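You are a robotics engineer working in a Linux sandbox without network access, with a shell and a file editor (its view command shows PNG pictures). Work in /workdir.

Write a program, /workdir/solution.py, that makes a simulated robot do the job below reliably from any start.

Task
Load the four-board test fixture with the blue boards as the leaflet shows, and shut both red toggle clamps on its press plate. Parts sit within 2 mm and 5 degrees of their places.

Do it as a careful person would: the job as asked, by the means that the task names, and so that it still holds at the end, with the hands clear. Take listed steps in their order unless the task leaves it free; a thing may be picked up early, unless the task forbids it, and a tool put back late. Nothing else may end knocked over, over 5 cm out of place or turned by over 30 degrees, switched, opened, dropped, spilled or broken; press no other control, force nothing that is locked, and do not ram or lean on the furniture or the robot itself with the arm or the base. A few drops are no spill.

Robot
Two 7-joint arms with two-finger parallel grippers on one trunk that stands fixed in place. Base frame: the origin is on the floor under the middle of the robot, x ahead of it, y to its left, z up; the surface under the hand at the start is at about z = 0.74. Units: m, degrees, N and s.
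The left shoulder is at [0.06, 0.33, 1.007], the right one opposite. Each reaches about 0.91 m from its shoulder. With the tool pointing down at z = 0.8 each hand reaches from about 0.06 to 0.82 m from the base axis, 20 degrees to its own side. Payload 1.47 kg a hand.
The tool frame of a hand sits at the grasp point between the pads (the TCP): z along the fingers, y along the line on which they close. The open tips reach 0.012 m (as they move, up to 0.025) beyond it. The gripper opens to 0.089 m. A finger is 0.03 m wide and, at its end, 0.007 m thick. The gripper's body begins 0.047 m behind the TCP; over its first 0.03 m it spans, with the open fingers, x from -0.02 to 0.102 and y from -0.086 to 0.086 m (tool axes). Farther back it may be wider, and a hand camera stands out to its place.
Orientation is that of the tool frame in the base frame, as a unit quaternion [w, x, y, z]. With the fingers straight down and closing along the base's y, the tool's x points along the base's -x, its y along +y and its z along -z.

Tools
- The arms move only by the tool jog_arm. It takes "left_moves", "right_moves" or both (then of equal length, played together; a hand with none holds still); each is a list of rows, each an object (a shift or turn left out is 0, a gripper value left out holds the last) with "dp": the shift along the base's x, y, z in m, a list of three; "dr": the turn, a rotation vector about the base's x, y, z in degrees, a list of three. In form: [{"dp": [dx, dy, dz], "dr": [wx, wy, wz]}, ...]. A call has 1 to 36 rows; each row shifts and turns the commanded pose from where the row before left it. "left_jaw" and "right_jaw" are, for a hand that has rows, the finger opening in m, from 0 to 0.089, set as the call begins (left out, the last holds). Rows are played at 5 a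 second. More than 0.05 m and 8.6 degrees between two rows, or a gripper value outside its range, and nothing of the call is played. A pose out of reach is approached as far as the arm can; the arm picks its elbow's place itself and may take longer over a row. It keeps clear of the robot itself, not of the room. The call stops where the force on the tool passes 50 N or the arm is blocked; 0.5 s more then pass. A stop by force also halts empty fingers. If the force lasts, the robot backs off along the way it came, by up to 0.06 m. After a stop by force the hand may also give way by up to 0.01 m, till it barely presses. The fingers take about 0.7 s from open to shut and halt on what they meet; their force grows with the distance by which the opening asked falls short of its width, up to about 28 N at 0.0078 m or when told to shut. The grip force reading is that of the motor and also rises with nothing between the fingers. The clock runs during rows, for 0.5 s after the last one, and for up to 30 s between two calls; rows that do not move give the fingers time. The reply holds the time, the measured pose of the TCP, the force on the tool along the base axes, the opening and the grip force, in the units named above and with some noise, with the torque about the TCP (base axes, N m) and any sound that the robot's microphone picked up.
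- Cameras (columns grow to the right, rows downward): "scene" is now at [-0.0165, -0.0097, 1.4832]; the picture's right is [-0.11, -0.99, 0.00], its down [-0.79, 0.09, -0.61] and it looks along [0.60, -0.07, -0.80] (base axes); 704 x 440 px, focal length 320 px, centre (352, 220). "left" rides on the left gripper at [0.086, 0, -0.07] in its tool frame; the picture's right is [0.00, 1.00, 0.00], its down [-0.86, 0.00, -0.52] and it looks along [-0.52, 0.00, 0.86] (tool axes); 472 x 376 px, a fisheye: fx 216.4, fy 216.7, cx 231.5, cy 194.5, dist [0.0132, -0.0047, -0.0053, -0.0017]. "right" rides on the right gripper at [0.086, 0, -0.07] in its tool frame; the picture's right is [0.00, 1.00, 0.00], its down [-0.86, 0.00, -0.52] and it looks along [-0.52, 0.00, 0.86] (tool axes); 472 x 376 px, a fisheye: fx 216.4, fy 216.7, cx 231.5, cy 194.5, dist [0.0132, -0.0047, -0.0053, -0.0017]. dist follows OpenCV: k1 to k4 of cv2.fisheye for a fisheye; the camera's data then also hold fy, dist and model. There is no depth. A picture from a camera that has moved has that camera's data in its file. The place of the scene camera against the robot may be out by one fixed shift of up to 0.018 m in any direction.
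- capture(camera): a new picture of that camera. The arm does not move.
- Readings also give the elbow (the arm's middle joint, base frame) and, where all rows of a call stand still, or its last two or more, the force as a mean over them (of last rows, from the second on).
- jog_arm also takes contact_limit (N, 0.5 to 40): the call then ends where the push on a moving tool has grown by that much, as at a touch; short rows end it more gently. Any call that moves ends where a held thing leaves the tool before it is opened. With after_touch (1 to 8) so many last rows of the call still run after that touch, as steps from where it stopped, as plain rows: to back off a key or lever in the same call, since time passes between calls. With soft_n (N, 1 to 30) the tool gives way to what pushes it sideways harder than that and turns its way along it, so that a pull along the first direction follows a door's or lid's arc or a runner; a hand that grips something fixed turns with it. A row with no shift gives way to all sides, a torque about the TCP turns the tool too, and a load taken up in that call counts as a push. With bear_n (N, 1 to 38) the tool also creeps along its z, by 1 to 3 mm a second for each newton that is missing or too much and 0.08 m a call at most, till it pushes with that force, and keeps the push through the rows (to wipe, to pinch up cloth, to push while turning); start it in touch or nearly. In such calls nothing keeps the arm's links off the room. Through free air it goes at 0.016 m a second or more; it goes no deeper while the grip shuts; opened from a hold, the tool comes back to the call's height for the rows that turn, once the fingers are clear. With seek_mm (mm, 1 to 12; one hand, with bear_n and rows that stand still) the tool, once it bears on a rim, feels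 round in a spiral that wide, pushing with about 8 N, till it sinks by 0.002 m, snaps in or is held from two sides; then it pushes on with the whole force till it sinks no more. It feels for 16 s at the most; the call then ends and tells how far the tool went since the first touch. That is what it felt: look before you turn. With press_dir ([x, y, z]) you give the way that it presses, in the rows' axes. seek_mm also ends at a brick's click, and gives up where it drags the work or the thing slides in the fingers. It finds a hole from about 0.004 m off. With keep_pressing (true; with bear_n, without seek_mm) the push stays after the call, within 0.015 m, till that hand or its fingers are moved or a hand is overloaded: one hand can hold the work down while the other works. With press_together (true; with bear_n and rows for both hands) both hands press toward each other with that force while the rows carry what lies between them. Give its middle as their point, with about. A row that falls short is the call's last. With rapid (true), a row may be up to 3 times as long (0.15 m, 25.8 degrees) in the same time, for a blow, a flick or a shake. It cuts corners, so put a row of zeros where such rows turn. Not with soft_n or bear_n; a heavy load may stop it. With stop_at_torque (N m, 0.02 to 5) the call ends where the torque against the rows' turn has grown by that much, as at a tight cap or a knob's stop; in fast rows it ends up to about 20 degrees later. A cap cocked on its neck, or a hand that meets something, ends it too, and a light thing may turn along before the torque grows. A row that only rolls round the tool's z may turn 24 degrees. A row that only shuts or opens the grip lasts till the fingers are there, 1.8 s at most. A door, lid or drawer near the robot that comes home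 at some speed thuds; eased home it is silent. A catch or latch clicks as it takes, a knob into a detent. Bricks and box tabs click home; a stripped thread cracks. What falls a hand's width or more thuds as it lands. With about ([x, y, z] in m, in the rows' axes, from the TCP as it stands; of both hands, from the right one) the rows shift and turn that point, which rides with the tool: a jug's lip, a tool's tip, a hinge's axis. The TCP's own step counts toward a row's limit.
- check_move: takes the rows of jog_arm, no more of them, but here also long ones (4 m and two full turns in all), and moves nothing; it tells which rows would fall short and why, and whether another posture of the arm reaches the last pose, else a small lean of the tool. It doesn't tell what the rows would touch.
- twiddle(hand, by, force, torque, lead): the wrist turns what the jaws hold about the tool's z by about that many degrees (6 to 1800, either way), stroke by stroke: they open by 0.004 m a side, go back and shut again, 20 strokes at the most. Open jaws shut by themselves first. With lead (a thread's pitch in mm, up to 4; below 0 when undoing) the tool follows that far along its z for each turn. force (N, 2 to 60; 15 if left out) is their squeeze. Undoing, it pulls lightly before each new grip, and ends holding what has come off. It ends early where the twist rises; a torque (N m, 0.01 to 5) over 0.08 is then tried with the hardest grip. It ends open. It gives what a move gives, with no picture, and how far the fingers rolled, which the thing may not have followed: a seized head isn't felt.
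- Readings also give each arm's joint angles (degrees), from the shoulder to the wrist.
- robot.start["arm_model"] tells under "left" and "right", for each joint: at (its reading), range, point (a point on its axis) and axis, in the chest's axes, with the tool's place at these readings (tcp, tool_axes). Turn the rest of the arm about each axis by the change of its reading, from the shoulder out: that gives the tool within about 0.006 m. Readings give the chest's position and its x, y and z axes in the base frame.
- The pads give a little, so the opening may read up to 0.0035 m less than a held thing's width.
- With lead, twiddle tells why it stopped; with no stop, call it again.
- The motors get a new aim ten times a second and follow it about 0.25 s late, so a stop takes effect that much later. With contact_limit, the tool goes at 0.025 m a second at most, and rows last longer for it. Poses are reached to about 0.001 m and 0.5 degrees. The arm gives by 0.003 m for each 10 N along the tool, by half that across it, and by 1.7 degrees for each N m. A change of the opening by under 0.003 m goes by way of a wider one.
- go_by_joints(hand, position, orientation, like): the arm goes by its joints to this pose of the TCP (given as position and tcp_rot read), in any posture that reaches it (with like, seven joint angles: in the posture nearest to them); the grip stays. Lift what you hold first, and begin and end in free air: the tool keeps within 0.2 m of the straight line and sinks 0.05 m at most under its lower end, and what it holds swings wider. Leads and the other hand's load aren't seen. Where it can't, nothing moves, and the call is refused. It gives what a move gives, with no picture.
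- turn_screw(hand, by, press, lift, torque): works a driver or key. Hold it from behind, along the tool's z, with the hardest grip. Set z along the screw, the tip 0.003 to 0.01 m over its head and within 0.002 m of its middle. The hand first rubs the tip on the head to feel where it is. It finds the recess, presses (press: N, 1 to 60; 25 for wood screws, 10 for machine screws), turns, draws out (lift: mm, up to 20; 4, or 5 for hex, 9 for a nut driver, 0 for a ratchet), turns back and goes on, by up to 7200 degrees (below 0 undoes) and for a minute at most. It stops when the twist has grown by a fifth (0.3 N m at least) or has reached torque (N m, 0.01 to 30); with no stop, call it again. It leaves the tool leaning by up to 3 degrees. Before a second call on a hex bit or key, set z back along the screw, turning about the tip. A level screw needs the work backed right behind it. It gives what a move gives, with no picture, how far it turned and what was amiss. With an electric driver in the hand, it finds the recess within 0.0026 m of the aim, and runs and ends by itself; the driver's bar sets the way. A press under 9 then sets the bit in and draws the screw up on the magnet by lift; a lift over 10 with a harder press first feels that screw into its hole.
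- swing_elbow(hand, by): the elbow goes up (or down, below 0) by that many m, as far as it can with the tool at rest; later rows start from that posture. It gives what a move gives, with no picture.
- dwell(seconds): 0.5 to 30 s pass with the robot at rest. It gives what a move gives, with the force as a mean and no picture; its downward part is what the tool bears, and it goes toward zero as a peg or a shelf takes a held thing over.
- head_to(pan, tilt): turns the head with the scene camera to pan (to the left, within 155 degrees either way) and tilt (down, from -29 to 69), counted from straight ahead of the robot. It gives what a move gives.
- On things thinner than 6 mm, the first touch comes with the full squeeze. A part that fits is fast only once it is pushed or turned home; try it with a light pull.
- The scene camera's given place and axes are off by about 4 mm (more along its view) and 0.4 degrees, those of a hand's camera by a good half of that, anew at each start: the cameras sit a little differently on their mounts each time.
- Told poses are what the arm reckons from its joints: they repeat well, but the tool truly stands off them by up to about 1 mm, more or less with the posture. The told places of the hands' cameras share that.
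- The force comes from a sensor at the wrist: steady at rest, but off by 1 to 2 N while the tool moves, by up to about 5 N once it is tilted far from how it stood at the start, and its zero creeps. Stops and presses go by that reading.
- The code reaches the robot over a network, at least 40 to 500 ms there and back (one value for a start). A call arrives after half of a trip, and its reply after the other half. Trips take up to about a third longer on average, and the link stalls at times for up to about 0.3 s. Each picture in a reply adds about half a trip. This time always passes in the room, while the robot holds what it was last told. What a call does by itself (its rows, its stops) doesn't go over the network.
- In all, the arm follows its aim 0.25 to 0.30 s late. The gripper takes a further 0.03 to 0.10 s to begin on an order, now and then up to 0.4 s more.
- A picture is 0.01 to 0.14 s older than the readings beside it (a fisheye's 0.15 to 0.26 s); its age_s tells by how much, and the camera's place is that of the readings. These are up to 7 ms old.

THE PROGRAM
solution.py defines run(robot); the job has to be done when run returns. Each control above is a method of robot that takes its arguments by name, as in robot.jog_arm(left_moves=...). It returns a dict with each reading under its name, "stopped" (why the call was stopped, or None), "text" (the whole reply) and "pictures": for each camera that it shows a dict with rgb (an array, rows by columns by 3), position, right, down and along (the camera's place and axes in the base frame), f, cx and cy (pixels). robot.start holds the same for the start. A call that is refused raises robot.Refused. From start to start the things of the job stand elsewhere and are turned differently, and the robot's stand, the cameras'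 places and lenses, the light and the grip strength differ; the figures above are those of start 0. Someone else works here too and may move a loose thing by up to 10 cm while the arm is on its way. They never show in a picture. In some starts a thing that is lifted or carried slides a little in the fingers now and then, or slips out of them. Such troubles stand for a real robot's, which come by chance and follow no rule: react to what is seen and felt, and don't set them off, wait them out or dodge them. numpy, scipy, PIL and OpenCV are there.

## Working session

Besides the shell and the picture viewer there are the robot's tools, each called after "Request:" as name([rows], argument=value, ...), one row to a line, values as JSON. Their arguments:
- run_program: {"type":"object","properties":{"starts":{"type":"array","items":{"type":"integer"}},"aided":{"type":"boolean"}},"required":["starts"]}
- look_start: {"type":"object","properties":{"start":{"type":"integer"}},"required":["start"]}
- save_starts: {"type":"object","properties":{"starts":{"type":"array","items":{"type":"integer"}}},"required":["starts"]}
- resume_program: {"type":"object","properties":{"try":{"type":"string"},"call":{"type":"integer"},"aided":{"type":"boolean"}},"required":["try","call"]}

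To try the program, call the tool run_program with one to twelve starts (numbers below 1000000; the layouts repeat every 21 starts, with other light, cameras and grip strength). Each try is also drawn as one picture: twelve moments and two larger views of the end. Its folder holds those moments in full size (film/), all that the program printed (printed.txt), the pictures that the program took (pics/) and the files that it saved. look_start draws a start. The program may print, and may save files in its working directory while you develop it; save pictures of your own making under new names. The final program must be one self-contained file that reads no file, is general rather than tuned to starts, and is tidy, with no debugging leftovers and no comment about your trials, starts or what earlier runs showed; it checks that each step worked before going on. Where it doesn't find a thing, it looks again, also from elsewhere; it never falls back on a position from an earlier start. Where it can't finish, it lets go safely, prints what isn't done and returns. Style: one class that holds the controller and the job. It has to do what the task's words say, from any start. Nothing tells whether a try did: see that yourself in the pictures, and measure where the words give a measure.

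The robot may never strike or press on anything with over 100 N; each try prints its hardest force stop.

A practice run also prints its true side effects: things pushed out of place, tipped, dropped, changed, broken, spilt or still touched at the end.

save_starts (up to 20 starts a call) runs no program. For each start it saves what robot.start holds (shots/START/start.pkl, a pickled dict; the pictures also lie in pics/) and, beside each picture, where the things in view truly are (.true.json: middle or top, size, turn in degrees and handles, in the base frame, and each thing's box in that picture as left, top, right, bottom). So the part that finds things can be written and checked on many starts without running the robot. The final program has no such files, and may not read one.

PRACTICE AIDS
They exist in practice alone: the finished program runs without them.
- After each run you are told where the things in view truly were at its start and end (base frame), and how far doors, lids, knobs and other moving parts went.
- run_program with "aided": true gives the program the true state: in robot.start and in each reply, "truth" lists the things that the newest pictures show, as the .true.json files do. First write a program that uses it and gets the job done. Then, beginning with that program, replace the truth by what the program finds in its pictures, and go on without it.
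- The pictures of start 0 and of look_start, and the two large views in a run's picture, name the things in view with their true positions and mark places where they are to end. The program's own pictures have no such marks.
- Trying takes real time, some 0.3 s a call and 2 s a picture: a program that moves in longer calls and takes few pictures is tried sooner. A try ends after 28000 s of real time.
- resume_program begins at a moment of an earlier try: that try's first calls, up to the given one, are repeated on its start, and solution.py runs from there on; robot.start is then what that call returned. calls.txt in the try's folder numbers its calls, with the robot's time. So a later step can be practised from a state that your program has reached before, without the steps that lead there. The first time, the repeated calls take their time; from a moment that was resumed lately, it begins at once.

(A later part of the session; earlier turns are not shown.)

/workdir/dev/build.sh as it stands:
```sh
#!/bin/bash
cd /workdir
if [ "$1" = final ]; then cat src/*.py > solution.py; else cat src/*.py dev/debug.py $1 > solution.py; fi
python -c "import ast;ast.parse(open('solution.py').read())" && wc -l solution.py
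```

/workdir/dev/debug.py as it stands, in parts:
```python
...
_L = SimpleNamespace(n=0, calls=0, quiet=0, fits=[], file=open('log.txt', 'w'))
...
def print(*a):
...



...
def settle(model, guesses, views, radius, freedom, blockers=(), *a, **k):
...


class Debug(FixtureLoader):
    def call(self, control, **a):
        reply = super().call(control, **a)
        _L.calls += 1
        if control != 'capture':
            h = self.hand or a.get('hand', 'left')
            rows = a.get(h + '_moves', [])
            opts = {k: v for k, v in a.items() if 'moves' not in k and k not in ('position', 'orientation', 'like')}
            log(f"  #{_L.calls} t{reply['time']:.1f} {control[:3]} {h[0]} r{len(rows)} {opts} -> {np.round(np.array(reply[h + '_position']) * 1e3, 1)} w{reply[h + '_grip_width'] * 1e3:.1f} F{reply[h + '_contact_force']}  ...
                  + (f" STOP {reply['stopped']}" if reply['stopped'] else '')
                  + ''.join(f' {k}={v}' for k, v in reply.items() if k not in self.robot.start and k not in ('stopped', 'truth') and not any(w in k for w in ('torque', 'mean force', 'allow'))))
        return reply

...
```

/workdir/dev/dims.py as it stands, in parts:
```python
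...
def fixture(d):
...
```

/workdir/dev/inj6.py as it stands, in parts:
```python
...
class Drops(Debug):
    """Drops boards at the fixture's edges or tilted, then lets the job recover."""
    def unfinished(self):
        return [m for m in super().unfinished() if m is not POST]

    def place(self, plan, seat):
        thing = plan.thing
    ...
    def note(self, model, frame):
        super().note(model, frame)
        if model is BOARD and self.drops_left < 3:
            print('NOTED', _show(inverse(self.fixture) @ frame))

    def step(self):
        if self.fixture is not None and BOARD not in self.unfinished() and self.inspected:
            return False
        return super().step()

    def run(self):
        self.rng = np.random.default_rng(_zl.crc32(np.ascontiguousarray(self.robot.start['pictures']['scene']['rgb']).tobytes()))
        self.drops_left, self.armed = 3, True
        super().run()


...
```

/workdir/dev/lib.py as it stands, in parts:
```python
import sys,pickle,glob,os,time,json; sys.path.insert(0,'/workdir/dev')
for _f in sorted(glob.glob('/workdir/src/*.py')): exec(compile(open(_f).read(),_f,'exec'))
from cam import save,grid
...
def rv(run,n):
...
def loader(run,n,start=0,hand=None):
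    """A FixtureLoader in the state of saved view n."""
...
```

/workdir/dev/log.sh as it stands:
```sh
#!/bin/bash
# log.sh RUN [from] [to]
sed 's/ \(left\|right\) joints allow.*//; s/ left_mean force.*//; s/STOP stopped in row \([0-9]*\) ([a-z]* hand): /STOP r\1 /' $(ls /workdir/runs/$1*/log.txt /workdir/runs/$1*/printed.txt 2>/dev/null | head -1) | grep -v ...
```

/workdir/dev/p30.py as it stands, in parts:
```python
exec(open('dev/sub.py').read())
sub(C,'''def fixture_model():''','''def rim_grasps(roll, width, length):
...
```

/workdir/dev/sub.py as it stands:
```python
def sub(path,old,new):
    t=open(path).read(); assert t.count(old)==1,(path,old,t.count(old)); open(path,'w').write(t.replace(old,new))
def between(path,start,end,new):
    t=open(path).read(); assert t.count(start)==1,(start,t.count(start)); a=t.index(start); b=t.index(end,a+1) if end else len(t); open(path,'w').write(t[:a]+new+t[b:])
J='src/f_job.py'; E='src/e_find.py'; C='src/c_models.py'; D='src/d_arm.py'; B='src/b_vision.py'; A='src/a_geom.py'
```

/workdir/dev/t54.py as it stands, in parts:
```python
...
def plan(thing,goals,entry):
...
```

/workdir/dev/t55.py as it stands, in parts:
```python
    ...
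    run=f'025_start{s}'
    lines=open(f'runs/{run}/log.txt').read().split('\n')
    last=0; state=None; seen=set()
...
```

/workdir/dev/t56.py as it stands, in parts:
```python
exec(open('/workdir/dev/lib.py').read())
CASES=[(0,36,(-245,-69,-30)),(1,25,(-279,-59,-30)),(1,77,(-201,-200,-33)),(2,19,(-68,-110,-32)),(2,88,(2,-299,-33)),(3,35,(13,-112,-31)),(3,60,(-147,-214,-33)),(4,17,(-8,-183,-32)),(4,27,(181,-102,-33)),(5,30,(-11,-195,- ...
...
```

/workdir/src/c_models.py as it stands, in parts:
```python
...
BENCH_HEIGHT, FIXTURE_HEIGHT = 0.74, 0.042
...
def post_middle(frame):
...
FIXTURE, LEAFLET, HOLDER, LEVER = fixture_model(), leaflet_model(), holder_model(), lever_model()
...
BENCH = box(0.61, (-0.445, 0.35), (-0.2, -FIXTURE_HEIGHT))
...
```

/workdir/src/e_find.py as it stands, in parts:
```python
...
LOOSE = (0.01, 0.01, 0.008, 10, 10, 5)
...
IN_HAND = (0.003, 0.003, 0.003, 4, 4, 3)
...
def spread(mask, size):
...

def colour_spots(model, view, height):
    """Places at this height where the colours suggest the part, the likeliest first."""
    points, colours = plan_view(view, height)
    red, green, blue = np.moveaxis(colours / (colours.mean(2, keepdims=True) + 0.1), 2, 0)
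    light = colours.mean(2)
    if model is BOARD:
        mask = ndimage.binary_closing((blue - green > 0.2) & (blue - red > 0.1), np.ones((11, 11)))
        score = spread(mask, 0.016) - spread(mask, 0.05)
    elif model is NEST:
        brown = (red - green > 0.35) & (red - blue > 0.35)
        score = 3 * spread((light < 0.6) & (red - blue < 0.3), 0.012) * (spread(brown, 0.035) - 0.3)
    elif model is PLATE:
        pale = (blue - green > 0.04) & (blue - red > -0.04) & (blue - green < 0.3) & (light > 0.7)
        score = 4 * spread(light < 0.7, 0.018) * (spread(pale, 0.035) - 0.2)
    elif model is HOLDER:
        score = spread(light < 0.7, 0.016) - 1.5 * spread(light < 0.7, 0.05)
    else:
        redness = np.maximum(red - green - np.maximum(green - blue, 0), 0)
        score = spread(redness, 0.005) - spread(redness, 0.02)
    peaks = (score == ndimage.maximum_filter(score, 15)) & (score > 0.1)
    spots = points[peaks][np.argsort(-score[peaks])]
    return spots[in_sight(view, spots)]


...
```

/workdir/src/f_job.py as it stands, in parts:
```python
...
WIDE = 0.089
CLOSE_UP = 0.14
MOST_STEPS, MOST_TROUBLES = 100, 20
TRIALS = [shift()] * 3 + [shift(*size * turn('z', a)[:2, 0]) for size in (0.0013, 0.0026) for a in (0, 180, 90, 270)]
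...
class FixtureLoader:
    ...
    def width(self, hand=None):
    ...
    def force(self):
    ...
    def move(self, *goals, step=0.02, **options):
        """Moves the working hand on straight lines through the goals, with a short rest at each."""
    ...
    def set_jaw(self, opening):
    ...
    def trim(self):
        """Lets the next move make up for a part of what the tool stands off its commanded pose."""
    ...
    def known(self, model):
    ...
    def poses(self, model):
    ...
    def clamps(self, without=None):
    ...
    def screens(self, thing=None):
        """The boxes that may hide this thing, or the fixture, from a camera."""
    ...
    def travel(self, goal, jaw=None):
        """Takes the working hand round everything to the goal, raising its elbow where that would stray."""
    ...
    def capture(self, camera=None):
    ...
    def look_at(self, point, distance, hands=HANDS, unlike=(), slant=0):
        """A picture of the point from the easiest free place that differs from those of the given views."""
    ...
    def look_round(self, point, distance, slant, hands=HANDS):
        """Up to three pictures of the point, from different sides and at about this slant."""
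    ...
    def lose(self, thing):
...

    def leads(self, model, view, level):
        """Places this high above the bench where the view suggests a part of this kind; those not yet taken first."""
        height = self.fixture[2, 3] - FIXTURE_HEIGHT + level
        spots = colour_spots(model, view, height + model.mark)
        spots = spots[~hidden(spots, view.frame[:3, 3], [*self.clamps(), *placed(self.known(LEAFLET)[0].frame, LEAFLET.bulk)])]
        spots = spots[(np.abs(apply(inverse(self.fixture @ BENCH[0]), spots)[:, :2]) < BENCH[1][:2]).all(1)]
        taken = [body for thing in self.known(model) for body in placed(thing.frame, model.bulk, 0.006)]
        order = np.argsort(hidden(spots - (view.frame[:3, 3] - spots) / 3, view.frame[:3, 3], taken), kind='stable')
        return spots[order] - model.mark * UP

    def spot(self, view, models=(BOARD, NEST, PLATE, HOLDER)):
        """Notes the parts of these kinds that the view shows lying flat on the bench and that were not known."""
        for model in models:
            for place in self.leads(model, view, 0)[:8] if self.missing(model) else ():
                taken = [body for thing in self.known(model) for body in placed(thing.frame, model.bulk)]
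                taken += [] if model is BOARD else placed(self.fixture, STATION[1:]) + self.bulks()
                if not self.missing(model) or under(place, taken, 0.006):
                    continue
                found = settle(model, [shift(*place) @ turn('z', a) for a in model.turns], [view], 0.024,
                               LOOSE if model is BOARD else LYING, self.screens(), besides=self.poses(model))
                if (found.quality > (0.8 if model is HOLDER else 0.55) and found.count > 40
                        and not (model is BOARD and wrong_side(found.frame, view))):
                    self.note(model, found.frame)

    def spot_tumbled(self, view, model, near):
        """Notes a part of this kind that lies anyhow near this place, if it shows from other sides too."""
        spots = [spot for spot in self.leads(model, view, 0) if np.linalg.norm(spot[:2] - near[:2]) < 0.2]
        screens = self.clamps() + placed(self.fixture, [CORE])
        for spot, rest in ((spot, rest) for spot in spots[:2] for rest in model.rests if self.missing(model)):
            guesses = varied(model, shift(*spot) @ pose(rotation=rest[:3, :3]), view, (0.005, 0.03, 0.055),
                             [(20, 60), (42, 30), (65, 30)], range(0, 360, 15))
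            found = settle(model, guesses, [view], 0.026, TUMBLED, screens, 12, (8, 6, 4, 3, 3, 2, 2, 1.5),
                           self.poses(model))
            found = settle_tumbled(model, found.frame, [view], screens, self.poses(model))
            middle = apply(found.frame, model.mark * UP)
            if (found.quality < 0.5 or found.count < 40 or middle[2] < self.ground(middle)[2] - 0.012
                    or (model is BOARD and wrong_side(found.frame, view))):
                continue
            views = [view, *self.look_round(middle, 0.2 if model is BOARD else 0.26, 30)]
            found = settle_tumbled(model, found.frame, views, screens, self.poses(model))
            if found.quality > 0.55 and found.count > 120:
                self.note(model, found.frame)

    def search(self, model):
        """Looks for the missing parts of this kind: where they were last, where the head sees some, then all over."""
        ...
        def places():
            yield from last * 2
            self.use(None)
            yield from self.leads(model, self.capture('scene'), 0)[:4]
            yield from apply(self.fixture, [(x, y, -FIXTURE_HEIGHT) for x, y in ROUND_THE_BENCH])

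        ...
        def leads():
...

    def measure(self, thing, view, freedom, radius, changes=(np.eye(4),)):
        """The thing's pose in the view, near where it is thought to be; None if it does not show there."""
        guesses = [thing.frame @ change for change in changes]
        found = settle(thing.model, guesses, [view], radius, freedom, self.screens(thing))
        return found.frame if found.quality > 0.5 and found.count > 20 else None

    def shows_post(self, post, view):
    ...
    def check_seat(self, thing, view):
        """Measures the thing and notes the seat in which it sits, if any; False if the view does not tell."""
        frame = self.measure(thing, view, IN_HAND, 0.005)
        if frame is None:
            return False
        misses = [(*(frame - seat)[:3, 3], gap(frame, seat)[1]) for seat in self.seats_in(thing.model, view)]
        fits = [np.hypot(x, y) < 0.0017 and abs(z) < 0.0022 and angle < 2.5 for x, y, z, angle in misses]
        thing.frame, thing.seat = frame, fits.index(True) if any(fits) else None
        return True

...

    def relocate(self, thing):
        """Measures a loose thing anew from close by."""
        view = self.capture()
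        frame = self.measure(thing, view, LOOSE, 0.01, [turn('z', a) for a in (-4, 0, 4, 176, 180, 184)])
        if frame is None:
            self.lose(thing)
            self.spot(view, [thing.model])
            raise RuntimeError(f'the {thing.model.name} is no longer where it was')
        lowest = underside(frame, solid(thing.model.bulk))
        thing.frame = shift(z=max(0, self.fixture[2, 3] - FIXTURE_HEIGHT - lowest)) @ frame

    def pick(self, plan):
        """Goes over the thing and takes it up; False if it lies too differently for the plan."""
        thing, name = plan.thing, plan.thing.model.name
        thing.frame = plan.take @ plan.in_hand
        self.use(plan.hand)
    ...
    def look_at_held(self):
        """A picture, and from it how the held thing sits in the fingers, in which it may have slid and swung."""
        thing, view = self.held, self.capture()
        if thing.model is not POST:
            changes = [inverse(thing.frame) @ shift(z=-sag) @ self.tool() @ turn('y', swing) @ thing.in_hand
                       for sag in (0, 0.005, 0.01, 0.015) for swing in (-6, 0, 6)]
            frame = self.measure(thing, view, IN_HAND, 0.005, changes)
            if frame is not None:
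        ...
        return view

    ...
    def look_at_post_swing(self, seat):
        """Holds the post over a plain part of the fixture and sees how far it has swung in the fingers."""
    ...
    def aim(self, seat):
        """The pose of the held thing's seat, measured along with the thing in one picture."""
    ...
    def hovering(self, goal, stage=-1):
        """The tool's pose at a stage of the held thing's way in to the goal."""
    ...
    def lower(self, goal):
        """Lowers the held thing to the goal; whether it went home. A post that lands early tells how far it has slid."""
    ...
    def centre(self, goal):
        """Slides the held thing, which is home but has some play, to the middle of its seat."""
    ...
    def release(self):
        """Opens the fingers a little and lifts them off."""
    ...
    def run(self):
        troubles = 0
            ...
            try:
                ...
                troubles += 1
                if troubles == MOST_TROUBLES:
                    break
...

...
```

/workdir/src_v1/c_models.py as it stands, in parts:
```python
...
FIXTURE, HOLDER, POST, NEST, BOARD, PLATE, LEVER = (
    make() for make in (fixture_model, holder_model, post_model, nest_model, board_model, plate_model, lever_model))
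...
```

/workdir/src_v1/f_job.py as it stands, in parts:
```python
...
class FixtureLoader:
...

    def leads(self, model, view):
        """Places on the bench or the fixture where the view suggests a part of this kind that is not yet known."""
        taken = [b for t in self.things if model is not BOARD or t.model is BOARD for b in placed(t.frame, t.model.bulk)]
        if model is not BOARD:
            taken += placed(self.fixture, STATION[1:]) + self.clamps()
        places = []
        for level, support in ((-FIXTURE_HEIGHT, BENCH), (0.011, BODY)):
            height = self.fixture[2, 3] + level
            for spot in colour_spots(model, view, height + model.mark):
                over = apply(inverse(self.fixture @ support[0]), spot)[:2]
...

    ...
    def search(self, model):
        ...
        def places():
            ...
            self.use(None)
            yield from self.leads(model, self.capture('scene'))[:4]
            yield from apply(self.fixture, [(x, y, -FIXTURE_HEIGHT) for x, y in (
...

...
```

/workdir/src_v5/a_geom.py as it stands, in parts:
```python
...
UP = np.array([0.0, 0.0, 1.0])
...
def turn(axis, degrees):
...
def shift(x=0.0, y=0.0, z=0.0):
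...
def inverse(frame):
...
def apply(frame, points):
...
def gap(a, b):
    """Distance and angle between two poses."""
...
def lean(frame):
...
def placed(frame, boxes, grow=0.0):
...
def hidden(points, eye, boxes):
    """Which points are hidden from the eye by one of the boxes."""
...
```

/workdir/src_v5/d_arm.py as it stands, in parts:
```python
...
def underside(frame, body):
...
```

```bash
cd /workdir && cat > dev/p31.py <<'E'
exec(open('dev/sub.py').read())
sub(E,'''def colour_spots(model, view, height):
    """Places at this height where the colours suggest the part, the likeliest first."""''','''def colour_spots(model, view, height, explained=()):
    """Places at this height where the colours suggest the part, the likeliest first; explained boxes hold boards."""''')
sub(E,'''        score = spread(mask, 0.016) - spread(mask, 0.05)
''','''        mask[mask] = ~hidden(1.2 * points[mask] - 0.2 * view.frame[:3, 3], view.frame[:3, 3], explained)
        score = spread(mask, 0.016) - spread(mask, 0.05)
''')
between(J,'    def leads(self','    def spot(self','''    def leads(self, model, view):
        """Places on the bench where the view suggests a part of this kind that is not yet known."""
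        explained = [body for frame in self.poses(BOARD) for body in placed(frame, BOARD.bulk, 0.003)]
        spots = colour_spots(model, view, self.fixture[2, 3] - FIXTURE_HEIGHT + model.mark, explained)
        spots = spots[~hidden(spots, view.frame[:3, 3], self.clamps() + placed(self.poses(LEAFLET)[0], LEAFLET.bulk))]
        on_bench = (np.abs(apply(inverse(self.fixture @ BENCH[0]), spots)[:, :2]) < BENCH[1][:2]).all(1)
        return spots[on_bench] - model.mark * UP

''')
sub(J,'self.leads(model, view, 0)[:8]','self.leads(model, view)[:8]')
sub(J,'self.leads(model, view, 0) if','self.leads(model, view) if')
sub(J,"self.capture('scene'), 0)[:4]","self.capture('scene'))[:4]")
sub(J,'[(20, 60), (42, 30), (65, 30)]','[(20, 60), (42, 30)]')
sub(J,'self.look_round(middle, 0.2 if model is BOARD else 0.26, 30)','self.look_round(middle, 0.25, 30)')
sub(J,'''    def measure(self, thing, view, freedom, radius, changes=(np.eye(4),)):
        """The thing's pose in the view, near where it is thought to be; None if it does not show there."""
        guesses = [thing.frame @ change for change in changes]
        found = settle(thing.model, guesses, [view], radius, freedom, self.screens(thing))
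''','''    def measure(self, thing, views, freedom, radius, changes=(np.eye(4),)):
        """The thing's pose in the views, near where it is thought to be; None if it does not show there."""
        guesses = [thing.frame @ change for change in changes]
        found = settle(thing.model, guesses, views, radius, freedom, self.screens(thing))
''')
sub(J,'self.measure(thing, view, IN_HAND, 0.005)','self.measure(thing, [view], IN_HAND, 0.005)')
sub(J,'self.measure(thing, view, IN_HAND, 0.005, changes)','self.measure(thing, [view], IN_HAND, 0.005, changes)')
between(J,'    def relocate(self','        lowest = underside(frame','''    def relocate(self, thing):
        """Measures a loose thing anew from close by; a tilted one may show better from other sides."""
        views, changes = [self.capture()], [turn('z', a) for a in (-4, 0, 4, 176, 180, 184)]
        frame = self.measure(thing, views, LOOSE, 0.01, changes)
        if frame is None and lean(thing.frame) > 8:
            tool, opening = self.aims[self.hand], self.width()
            views += self.look_round(thing.frame[:3, 3], 0.25, 30, [self.hand])
            frame = self.measure(thing, views[1:] or views, LOOSE, 0.01, changes)
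            if frame is not None:
                self.travel(tool, min(opening, WIDE))
        if frame is None:
            self.lose(thing)
            self.spot(views[0], [thing.model])
            raise RuntimeError(f'the {thing.model.name} is no longer where it was')
''')
sub(J,'MOST_STEPS, MOST_TROUBLES = 100, 20','MOST_STEPS, MOST_TROUBLES, MOST_SEARCH_VIEWS = 100, 20, 70')
sub(J,'if troubles == MOST_TROUBLES:','if troubles == MOST_TROUBLES or len(self.searched) > MOST_SEARCH_VIEWS:')
sub('dev/debug.py','''        reply = super().call(control, **a)
        _L.calls += 1''','''        if _tm.process_time() > 650:
            raise SystemError('cpu guard')
        reply = super().call(control, **a)
        _L.calls += 1''')
E
python dev/p31.py && dev/build.sh && cat > dev/t57.py <<'E'
__name__='x'
exec(open('/workdir/dev/t56.py').read())
for s,n0,c in CASES+[(7,71,(48,-107,-29)),(0,25,(-65,-116,-27)),(6,28,(-78,-110,-30))]:
    out=[]
    for n in (n0,n0+1,n0+3):
        L,v=loader(f'025_start{s}',n,s); P=apply(v.d['fixture'],np.array(c)/1e3)
        sp=L.leads(BOARD,v); out.append([int(np.linalg.norm((x-P)[:2])*1e3) for x in sp])
    print(s,n0,out)
E
python dev/t57.py; W=150 dev/log.sh 025_start2 227 260 | grep -v "fit probe\|fit fixture" | tail -22;  W=150 dev/log.sh 025_start2 530 543 | grep -v "fit probe\|fit fixture" | tail -14
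```

```text
2040 solution.py
0 36 [[4, 264, 188], [3, 218], [1, 210]]
1 25 [[2, 761, 341], [4, 349], [25]]
1 77 [[4, 339], [18], [19]]
2 19 [[4], [9], [5]]
2 88 [[3], [8], [1]]
3 35 [[1], [9], [24]]
3 60 [[0], [6], [16]]
4 17 [[15, 553], [19], [18]]
4 27 [[5, 218, 293], [211, 30], [218, 23]]
5 30 [[6, 481], [9, 215], [16, 169, 544]]
7 25 [[8], [6, 542], [3]]
7 71 [[8], [9, 241, 562], [14, 196]]
7 71 [[116], [114, 150, 458], [126, 88]]
0 25 [[119, 7], [18, 83], [16, 189]]
6 28 [[1], [19, 130], [6]]
 #248 t1353.0 jog l r2 {'left_jaw': 0.032} -> [544. -39.9 781.1] w43.9 F[1.0, -0.3, -0.1]
 #249 t1355.7 jog l r10 {'contact_limit': 20} -> [544. -40.3 826.3] w43.9 F[1.0, -0.5, -0.8]
== lay (call 249)
 #250 t1360.0 jog l r17 {} -> [395.3 -51.3 796.5] w43.9 F[1.0, -0.1, -0.7]
 #251 picture v86 left
 fit board v[86] q0.95 n58 [388.4 -51.2 780.5] yaw 179.90 lean 177.81 moved [-1.1 0.3 2.3] [ 0.4 -2.1 0.1]
 #252 t1363.2 jog l r10 {'contact_limit': 5} -> [395. -51.3 772.4] w43.9 F[0.9, -0.1, 0.1]
== release (call 252)
 #253 t1364.5 jog l r2 {'left_jaw': 0.06} -> [395. -51.2 772.4] w59.5 F[0.8, -0.1, -0.5]
 #254 t1366.3 jog l r5 {} -> [394.9 -51.6 817.4] w59.5 F[1.1, -0.3, -0.4]
== install board (call 254)
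== shift_to board (call 254)
== pick board (call 254)
 #255 t1371.8 jog l r12 {'left_jaw': 0.06} -> [416.4 -50.9 810.7] w60.0 F[1.1, -0.3, -0.2]
 #256 picture v87 left
 fit board v[87] q1.00 n88 [387. -51.2 757.4] yaw 179.68 lean 178.86 moved [ 0.6 -0.1 -0.8] [0.2 1.1 0.4]
 #257 t1375.4 jog l r12 {'contact_limit': 6} -> [416.1 -51.4 766.9] w59.5 F[1.1, -0.3, 0.0]
 #258 t1376.9 jog l r2 {'left_jaw': 0.032} -> [416.1 -51.5 767. ] w43.9 F[1.1, -0.2, -0.2]
 #259 t1379.5 jog l r10 {'contact_limit': 20} -> [416.6 -51.3 804. ] w31.6 F[0.9, -0.4, -0.4] STOP r10 the held thing left the tool; the commanded pos
Trouble: the board slipped out of the fingers.
== search board (call 259)
 #260 t1387.8 jog l r36 {'left_jaw': 0.089} -> [ 339. 348.3 1060.6] w88.8 F[0.7, -0.5, -0.3]
 #535 t3381.8 jog l r5 {} -> [ 384.2 -111.8 809.6] w85.6 F[1.0, 0.9, -1.0]
== install board (call 535)
== shift_to board (call 535)
== pick board (call 535)
 #536 t3388.3 jog l r19 {'left_jaw': 0.089} -> [ 340.2 350.7 1060.1] w88.8 F[0.6, 0.5, -0.6]
 #537 t3393.8 jog r r23 {'right_jaw': 0.06} -> [387.1 -82.4 811.9] w60.0 F[1.5, 1.4, 0.1]
 #538 t3395.2 swi r r0 {'hand': 'right', 'by': 0.15} -> [387.5 -81.7 811.9] w60.0 F[1.6, 1.6, 0.3] right hand out of reach, approached as far as the a
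 #539 picture v206 right
 fit board v[206] q0.99 n87 [ 387.8 -111.7 756.9] yaw -90.01 lean 179.43 moved [1.9 0.4 1.3] [-0.1 0.4 -0.2]
 #540 t3398.8 jog r r12 {'contact_limit': 6} -> [387.9 -82.9 766.3] w60.0 F[1.6, 1.6, 0.7]
 #541 t3400.1 jog r r2 {'right_jaw': 0.032} -> [387.9 -82.9 766.2] w43.9 F[1.7, 1.5, 0.5]
 #542 t3402.9 jog r r10 {'contact_limit': 20} -> [387.8 -83.1 811.4] w31.9 F[1.5, 1.3, 0.0]
Trouble: the board slipped out of the fingers.
 #543 t3408.8 jog r r25 {'right_jaw': 0.089} -> [ 339.8 -351. 1061.6] w88.8 F[1.5, 1.5, 0.3]
```

```bash
cd /workdir && cat > dev/t58.py <<'E'
import sys
t=open('/workdir/dev/lib.py').read().replace('/workdir/src/','/workdir/'+sys.argv[1]+'/'); exec(t)
out=[]
for run in sorted(glob.glob('runs/02[12]_start*')):
    r=os.path.basename(run); s=int(r.split('start')[1])
    lines=open(run+'/log.txt').read().split('\n'); import re
    ns=[]
    for l in lines:
        if l.startswith('== install'): break
        m=re.search(r'picture v(\d+) (left|right)',l)
        if m: ns.append(int(m.group(1)))
    L,v=loader(r,ns[-1]+1,s%21); ref=[t.frame for t in L.known(BOARD)]
    L.things=[t for t in L.things if t.model is LEAFLET]; mounts={}
    for n in ns: mounts[rv(r,n).d['camera']]=rv(r,n).d['mount']
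    counts=[]
    for n in ns:
        v=rv(r,n); v.frame=v.told@mounts[v.d['camera']]
        L.spot(v,[BOARD]); counts.append(len(L.known(BOARD)))
        if counts[-1]==4: break
    bad=sum(min(gap(t.frame,f)[0] for f in ref)>0.015 for t in L.known(BOARD))
    out.append(f"{s}:{''.join(map(str,counts))}{'!'*bad}")
print(sys.argv[1],' '.join(out))
E
python dev/t58.py src & python dev/t58.py src_v5; wait
```

```text
src_v5 108:3334 109:4 110:3333334 111:3334 112:4 113:3333334 114:4 115:4 116:4 117:4 118:4 119:4 112:3334 120:4 121:3334 122:4 123:4 124:34 125:2233334 126:33334 127:4 128:2333334 129:3333334 130:24
src 108:3334 109:4 110:3333334 111:3334 112:4 113:3333334 114:4 115:4 116:4 117:4 118:4 119:4 112:3334 120:4 121:3334 122:4 123:4 124:34 125:2233334 126:33334 127:4 128:2333334 129:3333334 130:24
```

```bash
cd /workdir && n=$(grep -n "== place press" runs/022_start123/log.txt | tail -1 | cut -d: -f1); sed -n "$n,+34p" runs/022_start123/log.txt | sed 's/ j\[[-0-9 ]*\]//; s/  */ /g' | cut -c1-135; n=$(grep -n "== place press" runs/021_start115/log.txt | tail -1 | cut -d: -f1); sed -n "$n,+34p" runs/021_start115/log.txt | sed 's/ j\[[-0-9 ]*\]//; s/  */ /g' | cut -c1-135 | tail -22; cat dev/t45.py
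```

```text
== place press plate (call 143)
 #144 t325.4 jog r r36 {} -> [528. -2.5 889.1] w13.9 F[-0.3, -0.1, -3.8]
 off [-0.7 -0.3 -1.3] [ 0.1 -0.1 -0.1]
 #145 picture v47 right
 fit press plate v[47] q0.50 n83 [527. -0.9 820.4] yaw -89.61 lean 0.43 moved [ 0.1 -0.9 -0.4] [0.3 0.1 0. ]
 fit fixture v[47] q0.29 n12 [637. -0.6 782. ] yaw -89.82 lean 0.01 moved [-0.2 -0.6 -0. ] [ 0. -0. 0.1]
 #146 t331.4 jog r r25 {'contact_limit': 8} -> [637.5 -2.5 890.2] w13.9 F[-0.2, 0.3, -3.8]
 off [-0.2 -0.1 -0.2] [-0. 0.2 -0.1]
 #147 picture v48 right
 fit press plate v[48] q0.51 n84 [635. -1.2 821.9] yaw -89.71 lean 1.00 moved [ 0.3 -2.1 0. ] [-0.8 -0.2 0.3]
 fit fixture v[48] q0.00 n0 [637.5 -0.8 782. ] yaw -89.91 lean 0.00 moved [0. 0. 0.] [0. 0. 0.]
 #148 t332.8 jog r r2 {'contact_limit': 8} -> [638.3 -2.7 890.2] w13.9 F[0.0, 0.0, -3.8]
 off [-0.6 -0.3 -0.2] [ 0.2 -0. -0.2]
 #149 t336.0 jog r r13 {'contact_limit': 6} -> [638.6 -2.1 856.2] w13.9 F[0.4, 1.1, 0.3]
 off [-0.3 0.3 1.5] [-0.6 0.3 -0.1]
 #150 picture v49 right
 fit press plate v[49] q0.62 n98 [638.1 -1.3 787.4] yaw -90.29 lean 0.81 moved [ 0.1 1.3 -0.4] [ 1. 0.1 -0.3]
 #151 t337.4 jog r r2 {'contact_limit': 4} -> [637.5 -2.4 855.9] w13.9 F[0.6, 0.2, 0.0]
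 off [-0.8 -0.5 1.2] [-0.5 0.3 0. ]
 #152 t338.4 jog r r2 {'contact_limit': 4} -> [637.2 -2.2 855.7] w13.9 F[-0.7, 0.5, -0.6] STOP stopped in row 2 (right hand): the force
== release (call 152)
 #153 t339.6 jog r r2 {'right_jaw': 0.034} -> [637.2 -2.2 855.7] w33.7 F[-0.3, 0.0, 0.2]
 off [0. 0. 0.] [0. 0. 0.]
 #154 t341.3 jog r r5 {} -> [637.4 -2.6 900.6] w33.7 F[-0.1, 0.0, 0.1]
 off [ 0.2 -0.4 -0.1] [0. 0. 0.]
 #155 picture v50 right
 fit press plate v[50] q0.85 n192 [637. -2.1 786.5] yaw -90.22 lean 0.80 moved [ 0.9 0.5 -0.5] [-0.1 -0.3 -0.1]
 fit fixture v[50] q0.00 n0 [637.5 -0.8 782. ] yaw -89.91 lean 0.00 moved [0. 0. 0.] [0. 0. 0.]
== shut 1 (call 155)
 #156 t349.7 jog r r34 {'right_jaw': 0.032} -> [ 638.5 -234.4 910.9] w32.0 F[-0.4, -0.8, -1.1]
 off [ 0.6 -1. 0.3] [-0. 0.3 0.1]
 #157 t351.2 swi r r0 {'hand': 'right', 'by': 0.15} -> [ 638.4 -234.5 911. ] w32.0 F[-0.2, -0.7, -0.8] right hand out of reach, approac
 #158 t354.0 jog r r11 {'contact_limit': 6} -> [ 637.7 -206. 874.9] w32.0 F[0.0, -0.7, -0.9]
 off [-0.2 -0.3 -0.3] [ 0. -0.2 0.1]
 #159 t355.5 jog r r2 {'right_jaw': 0} -> [ 637.5 -206. 875. ] w14.5 F[-2.5, -1.3, 0.6]
 #185 t402.7 jog r r13 {'contact_limit': 6} -> [637.5 96.9 856.6] w14.1 F[0.4, 1.0, -1.8]
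 off [-0.1 -0. 1.6] [-0.1 0.1 -0.4]
 #186 picture v54 right
 fit press plate v[54] q0.63 n103 [637. 98.9 787.3] yaw -90.03 lean 0.20 moved [ 0.4 -0.2 -0.5] [-0. -0.1 0.3]
== release (call 186)
 #187 t404.5 jog r r2 {'right_jaw': 0.034} -> [637.3 96.7 855.5] w33.7 F[0.2, 1.0, 0.4]
 off [-0.3 -0.2 0.5] [ 0.3 0.2 -0.4]
 #188 t406.3 jog r r5 {} -> [637.4 96.6 900.7] w33.7 F[0.1, 0.6, 0.4]
 off [-0.2 -0.3 0.7] [ 0.3 0.2 -0.4]
 #189 picture v55 right
 fit press plate v[55] q0.81 n186 [637.2 98.1 786.6] yaw -90.14 lean 0.46 moved [ 0.8 0.2 -0.7] [ 0.2 -0.3 -0.1]
 fit fixture v[55] q0.00 n0 [635.8 97.9 782. ] yaw -89.86 lean 0.00 moved [ 1.5 -1.5 -0. ] [0. 0. 0.]
== shut 1 (call 189)
 #190 t411.9 jog r r19 {'right_jaw': 0.032} -> [ 638. -142.3 894.3] w31.4 F[1.0, 1.2, 0.3]
 off [0.1 0.3 0.4] [ 0.2 -0.1 0. ]
 #191 t414.7 jog r r10 {'contact_limit': 6} -> [ 638.4 -104.5 869.8] w31.4 F[0.8, 1.4, 0.2]
 off [ 0.6 -0.1 -0.2] [ 0.2 -0.1 0. ]
 #192 t416.0 jog r r2 {'right_jaw': 0} -> [ 636.7 -104.4 869.8] w14.4 F[-3.5, -0.1, 2.2]
 off [-1.1 0. -0.2] [0.2 0.1 0.1]
 #193 t421.0 jog r r21 {'contact_limit': 30} -> [636.9 -46.6 908.3] w14.4 F[-3.6, -0.4, 1.6]
 off [-0.8 0.3 0.9] [-0. -0. -0.1]
 #194 t424.1 jog r r15 {'contact_limit': 12} -> [637. -33.8 909.3] w14.4 F[-4.7, -1.8, 0.7] STOP stopped in row 12 (right hand): the fo
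exec(open('/workdir/dev/lib.py').read())
import re
T={'021':{108:(1,0),109:(1,1),110:(0,0),111:(0,0),113:(0,0),114:(0,0),115:(0,-1),116:(1,0),117:(0,0),118:(0,0),119:(1,-1)},
   '022':{112:(0,0),120:(0,0),121:(1,0),122:(-1,1),123:(0,-2),124:(0,0),125:(0,0),126:(0,1),127:(0,0),128:(0,0),129:(0,0)}}
for r in T:
  for s,t in T[r].items():
    run=f'{r}_start{s}'; F=[f for f in rfits(run) if f[0]=='press plate']
    vs=[rv(run,f[1][0]) for f in F[-4:]]
    held=[(f,v) for f,v in zip(F[-4:],vs) if v.d['held']]
    f,v=F[-1],vs[-1]; fx=v.d['fixture']; true_fx=np.array([0.638 if fx[0,3]<0.66 else 0.688, round(fx[1,3]/0.05)*0.05])
    txt=open(f'/workdir/runs/{run}/log.txt').read(); seg=txt[txt.rindex('== place press'):]; seg=seg[seg.index('== release'):]
    tool=np.array(re.search(r'-> \[(.*?)\]',seg).group(1).split(),float)/1e3
    fb,vb=held[-1]
    rel=fb[2][:2,3]+tool[:2]-vb.tool[:2,3]
    print(s,'truth',t,'| fixture cal err',np.round((fx[:2,3]-true_fx)*1e3,1),'| at release',np.round((rel-fx[:2,3])*1e3,1),'| after',np.round((f[2][:2,3]-fx[:2,3])*1e3,1),'| after vs true fixture',np.round((f[2][:2,3]-true_fx)*1e3,1))
```

```bash
cd /workdir && cat > dev/p32.py <<'E'
exec(open('dev/sub.py').read())
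between(J,'    def centre(self','    def release(self','''    def centre(self, goal):
        """Slides the held thing, which is home but has some play, to the middle of its seat."""
        before = self.force()
        for _ in range(5):
            miss = (goal - self.tool() @ self.held.in_hand)[:2, 3]
            if np.linalg.norm(miss) < 0.0004 or np.linalg.norm((self.force() - before)[:2]) > 5:
                break
            self.move(shift(*miss) @ self.aims[self.hand], contact_limit=8)

    def place(self, plan, seat):
        """Lines the held thing up over its seat, lowers it home and lets go."""
        thing, model = plan.thing, plan.thing.model
        self.travel(plan.before @ plan.in_hand @ inverse(thing.in_hand))
        goal = self.aim(seat)
        lined_up = not self.move(self.hovering(goal, 0), self.hovering(goal), step=0.005, contact_limit=8)
        for trial in TRIALS if lined_up else ():
            goal = self.aim(seat)
            self.trim()
            self.move(self.hovering(goal @ trial), step=0.005, contact_limit=8)
            if self.lower(goal @ trial):
                return self.leave_post(seat) if model is POST else self.leave_part(goal)
            self.move(self.hovering(goal @ trial), step=0.01)
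            if model is POST:
                self.look_at_post_swing(seat)
                self.move(self.hovering(goal @ trial), step=0.005, contact_limit=8)
        self.move(self.hovering(goal, 0), step=0.01)
        raise RuntimeError(f'the {model.name} does not go home')

    def leave_post(self, seat):
        """Lets go of a post that is home, and checks that it stands in its bush."""
        post = self.held
        self.release()
        post.frame, post.seat = self.fixture @ POST.seats[seat], seat
        if not (self.shows_post(post, self.capture())
                or self.shows_post(post, self.look_at(post_middle(post.frame), 0.2, [self.hand], slant=40))):
            self.lose(post)
            raise RuntimeError('the guide post was not seen in its bush')

    def leave_part(self, goal):
        """Lets go of a part that is home and checks how it sits; the plate is centred anew if it is seen to be off."""
        thing = self.held
        for more_tries in (thing.model is PLATE, thing.model is PLATE, False):
            if thing.model is not BOARD:
                self.centre(goal)
            grip = self.tool()
            self.release()
            shown = self.check_seat(thing, self.capture())
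            if not (more_tries and shown and 0.0009 < np.linalg.norm((thing.frame - goal)[:2, 3]) < 0.004):
                break
            self.move(grip, step=0.005, contact_limit=6)
            self.set_jaw(0)
            thing.in_hand, thing.seat, self.held = inverse(self.tool()) @ thing.frame, None, thing
        if thing.seat is None:
            raise RuntimeError(f'the {thing.model.name} was not seen to sit right')

''')
E
python dev/p32.py && sed -i 's/self.drops_left, self.armed = 3, True/self.drops_left, self.armed = 2, True/; s/MOST_TROUBLES = 10/MOST_TROUBLES = 6/; s/self.drops_left < 3/self.drops_left < 2/' dev/inj6.py && python - <<'E'
t=open('/workdir/dev/inj6.py').read()
t=t.replace('''    def unfinished(self):
        return [m for m in super().unfinished() if m is not POST]

''','')
t=t.replace('''    def step(self):
        if self.fixture is not None and BOARD not in self.unfinished() and self.inspected:
            return False
        return super().step()

''','')
open('/workdir/dev/inj6.py','w').write(t)
E
dev/build.sh dev/inj6.py
```

```text
2103 solution.py
```

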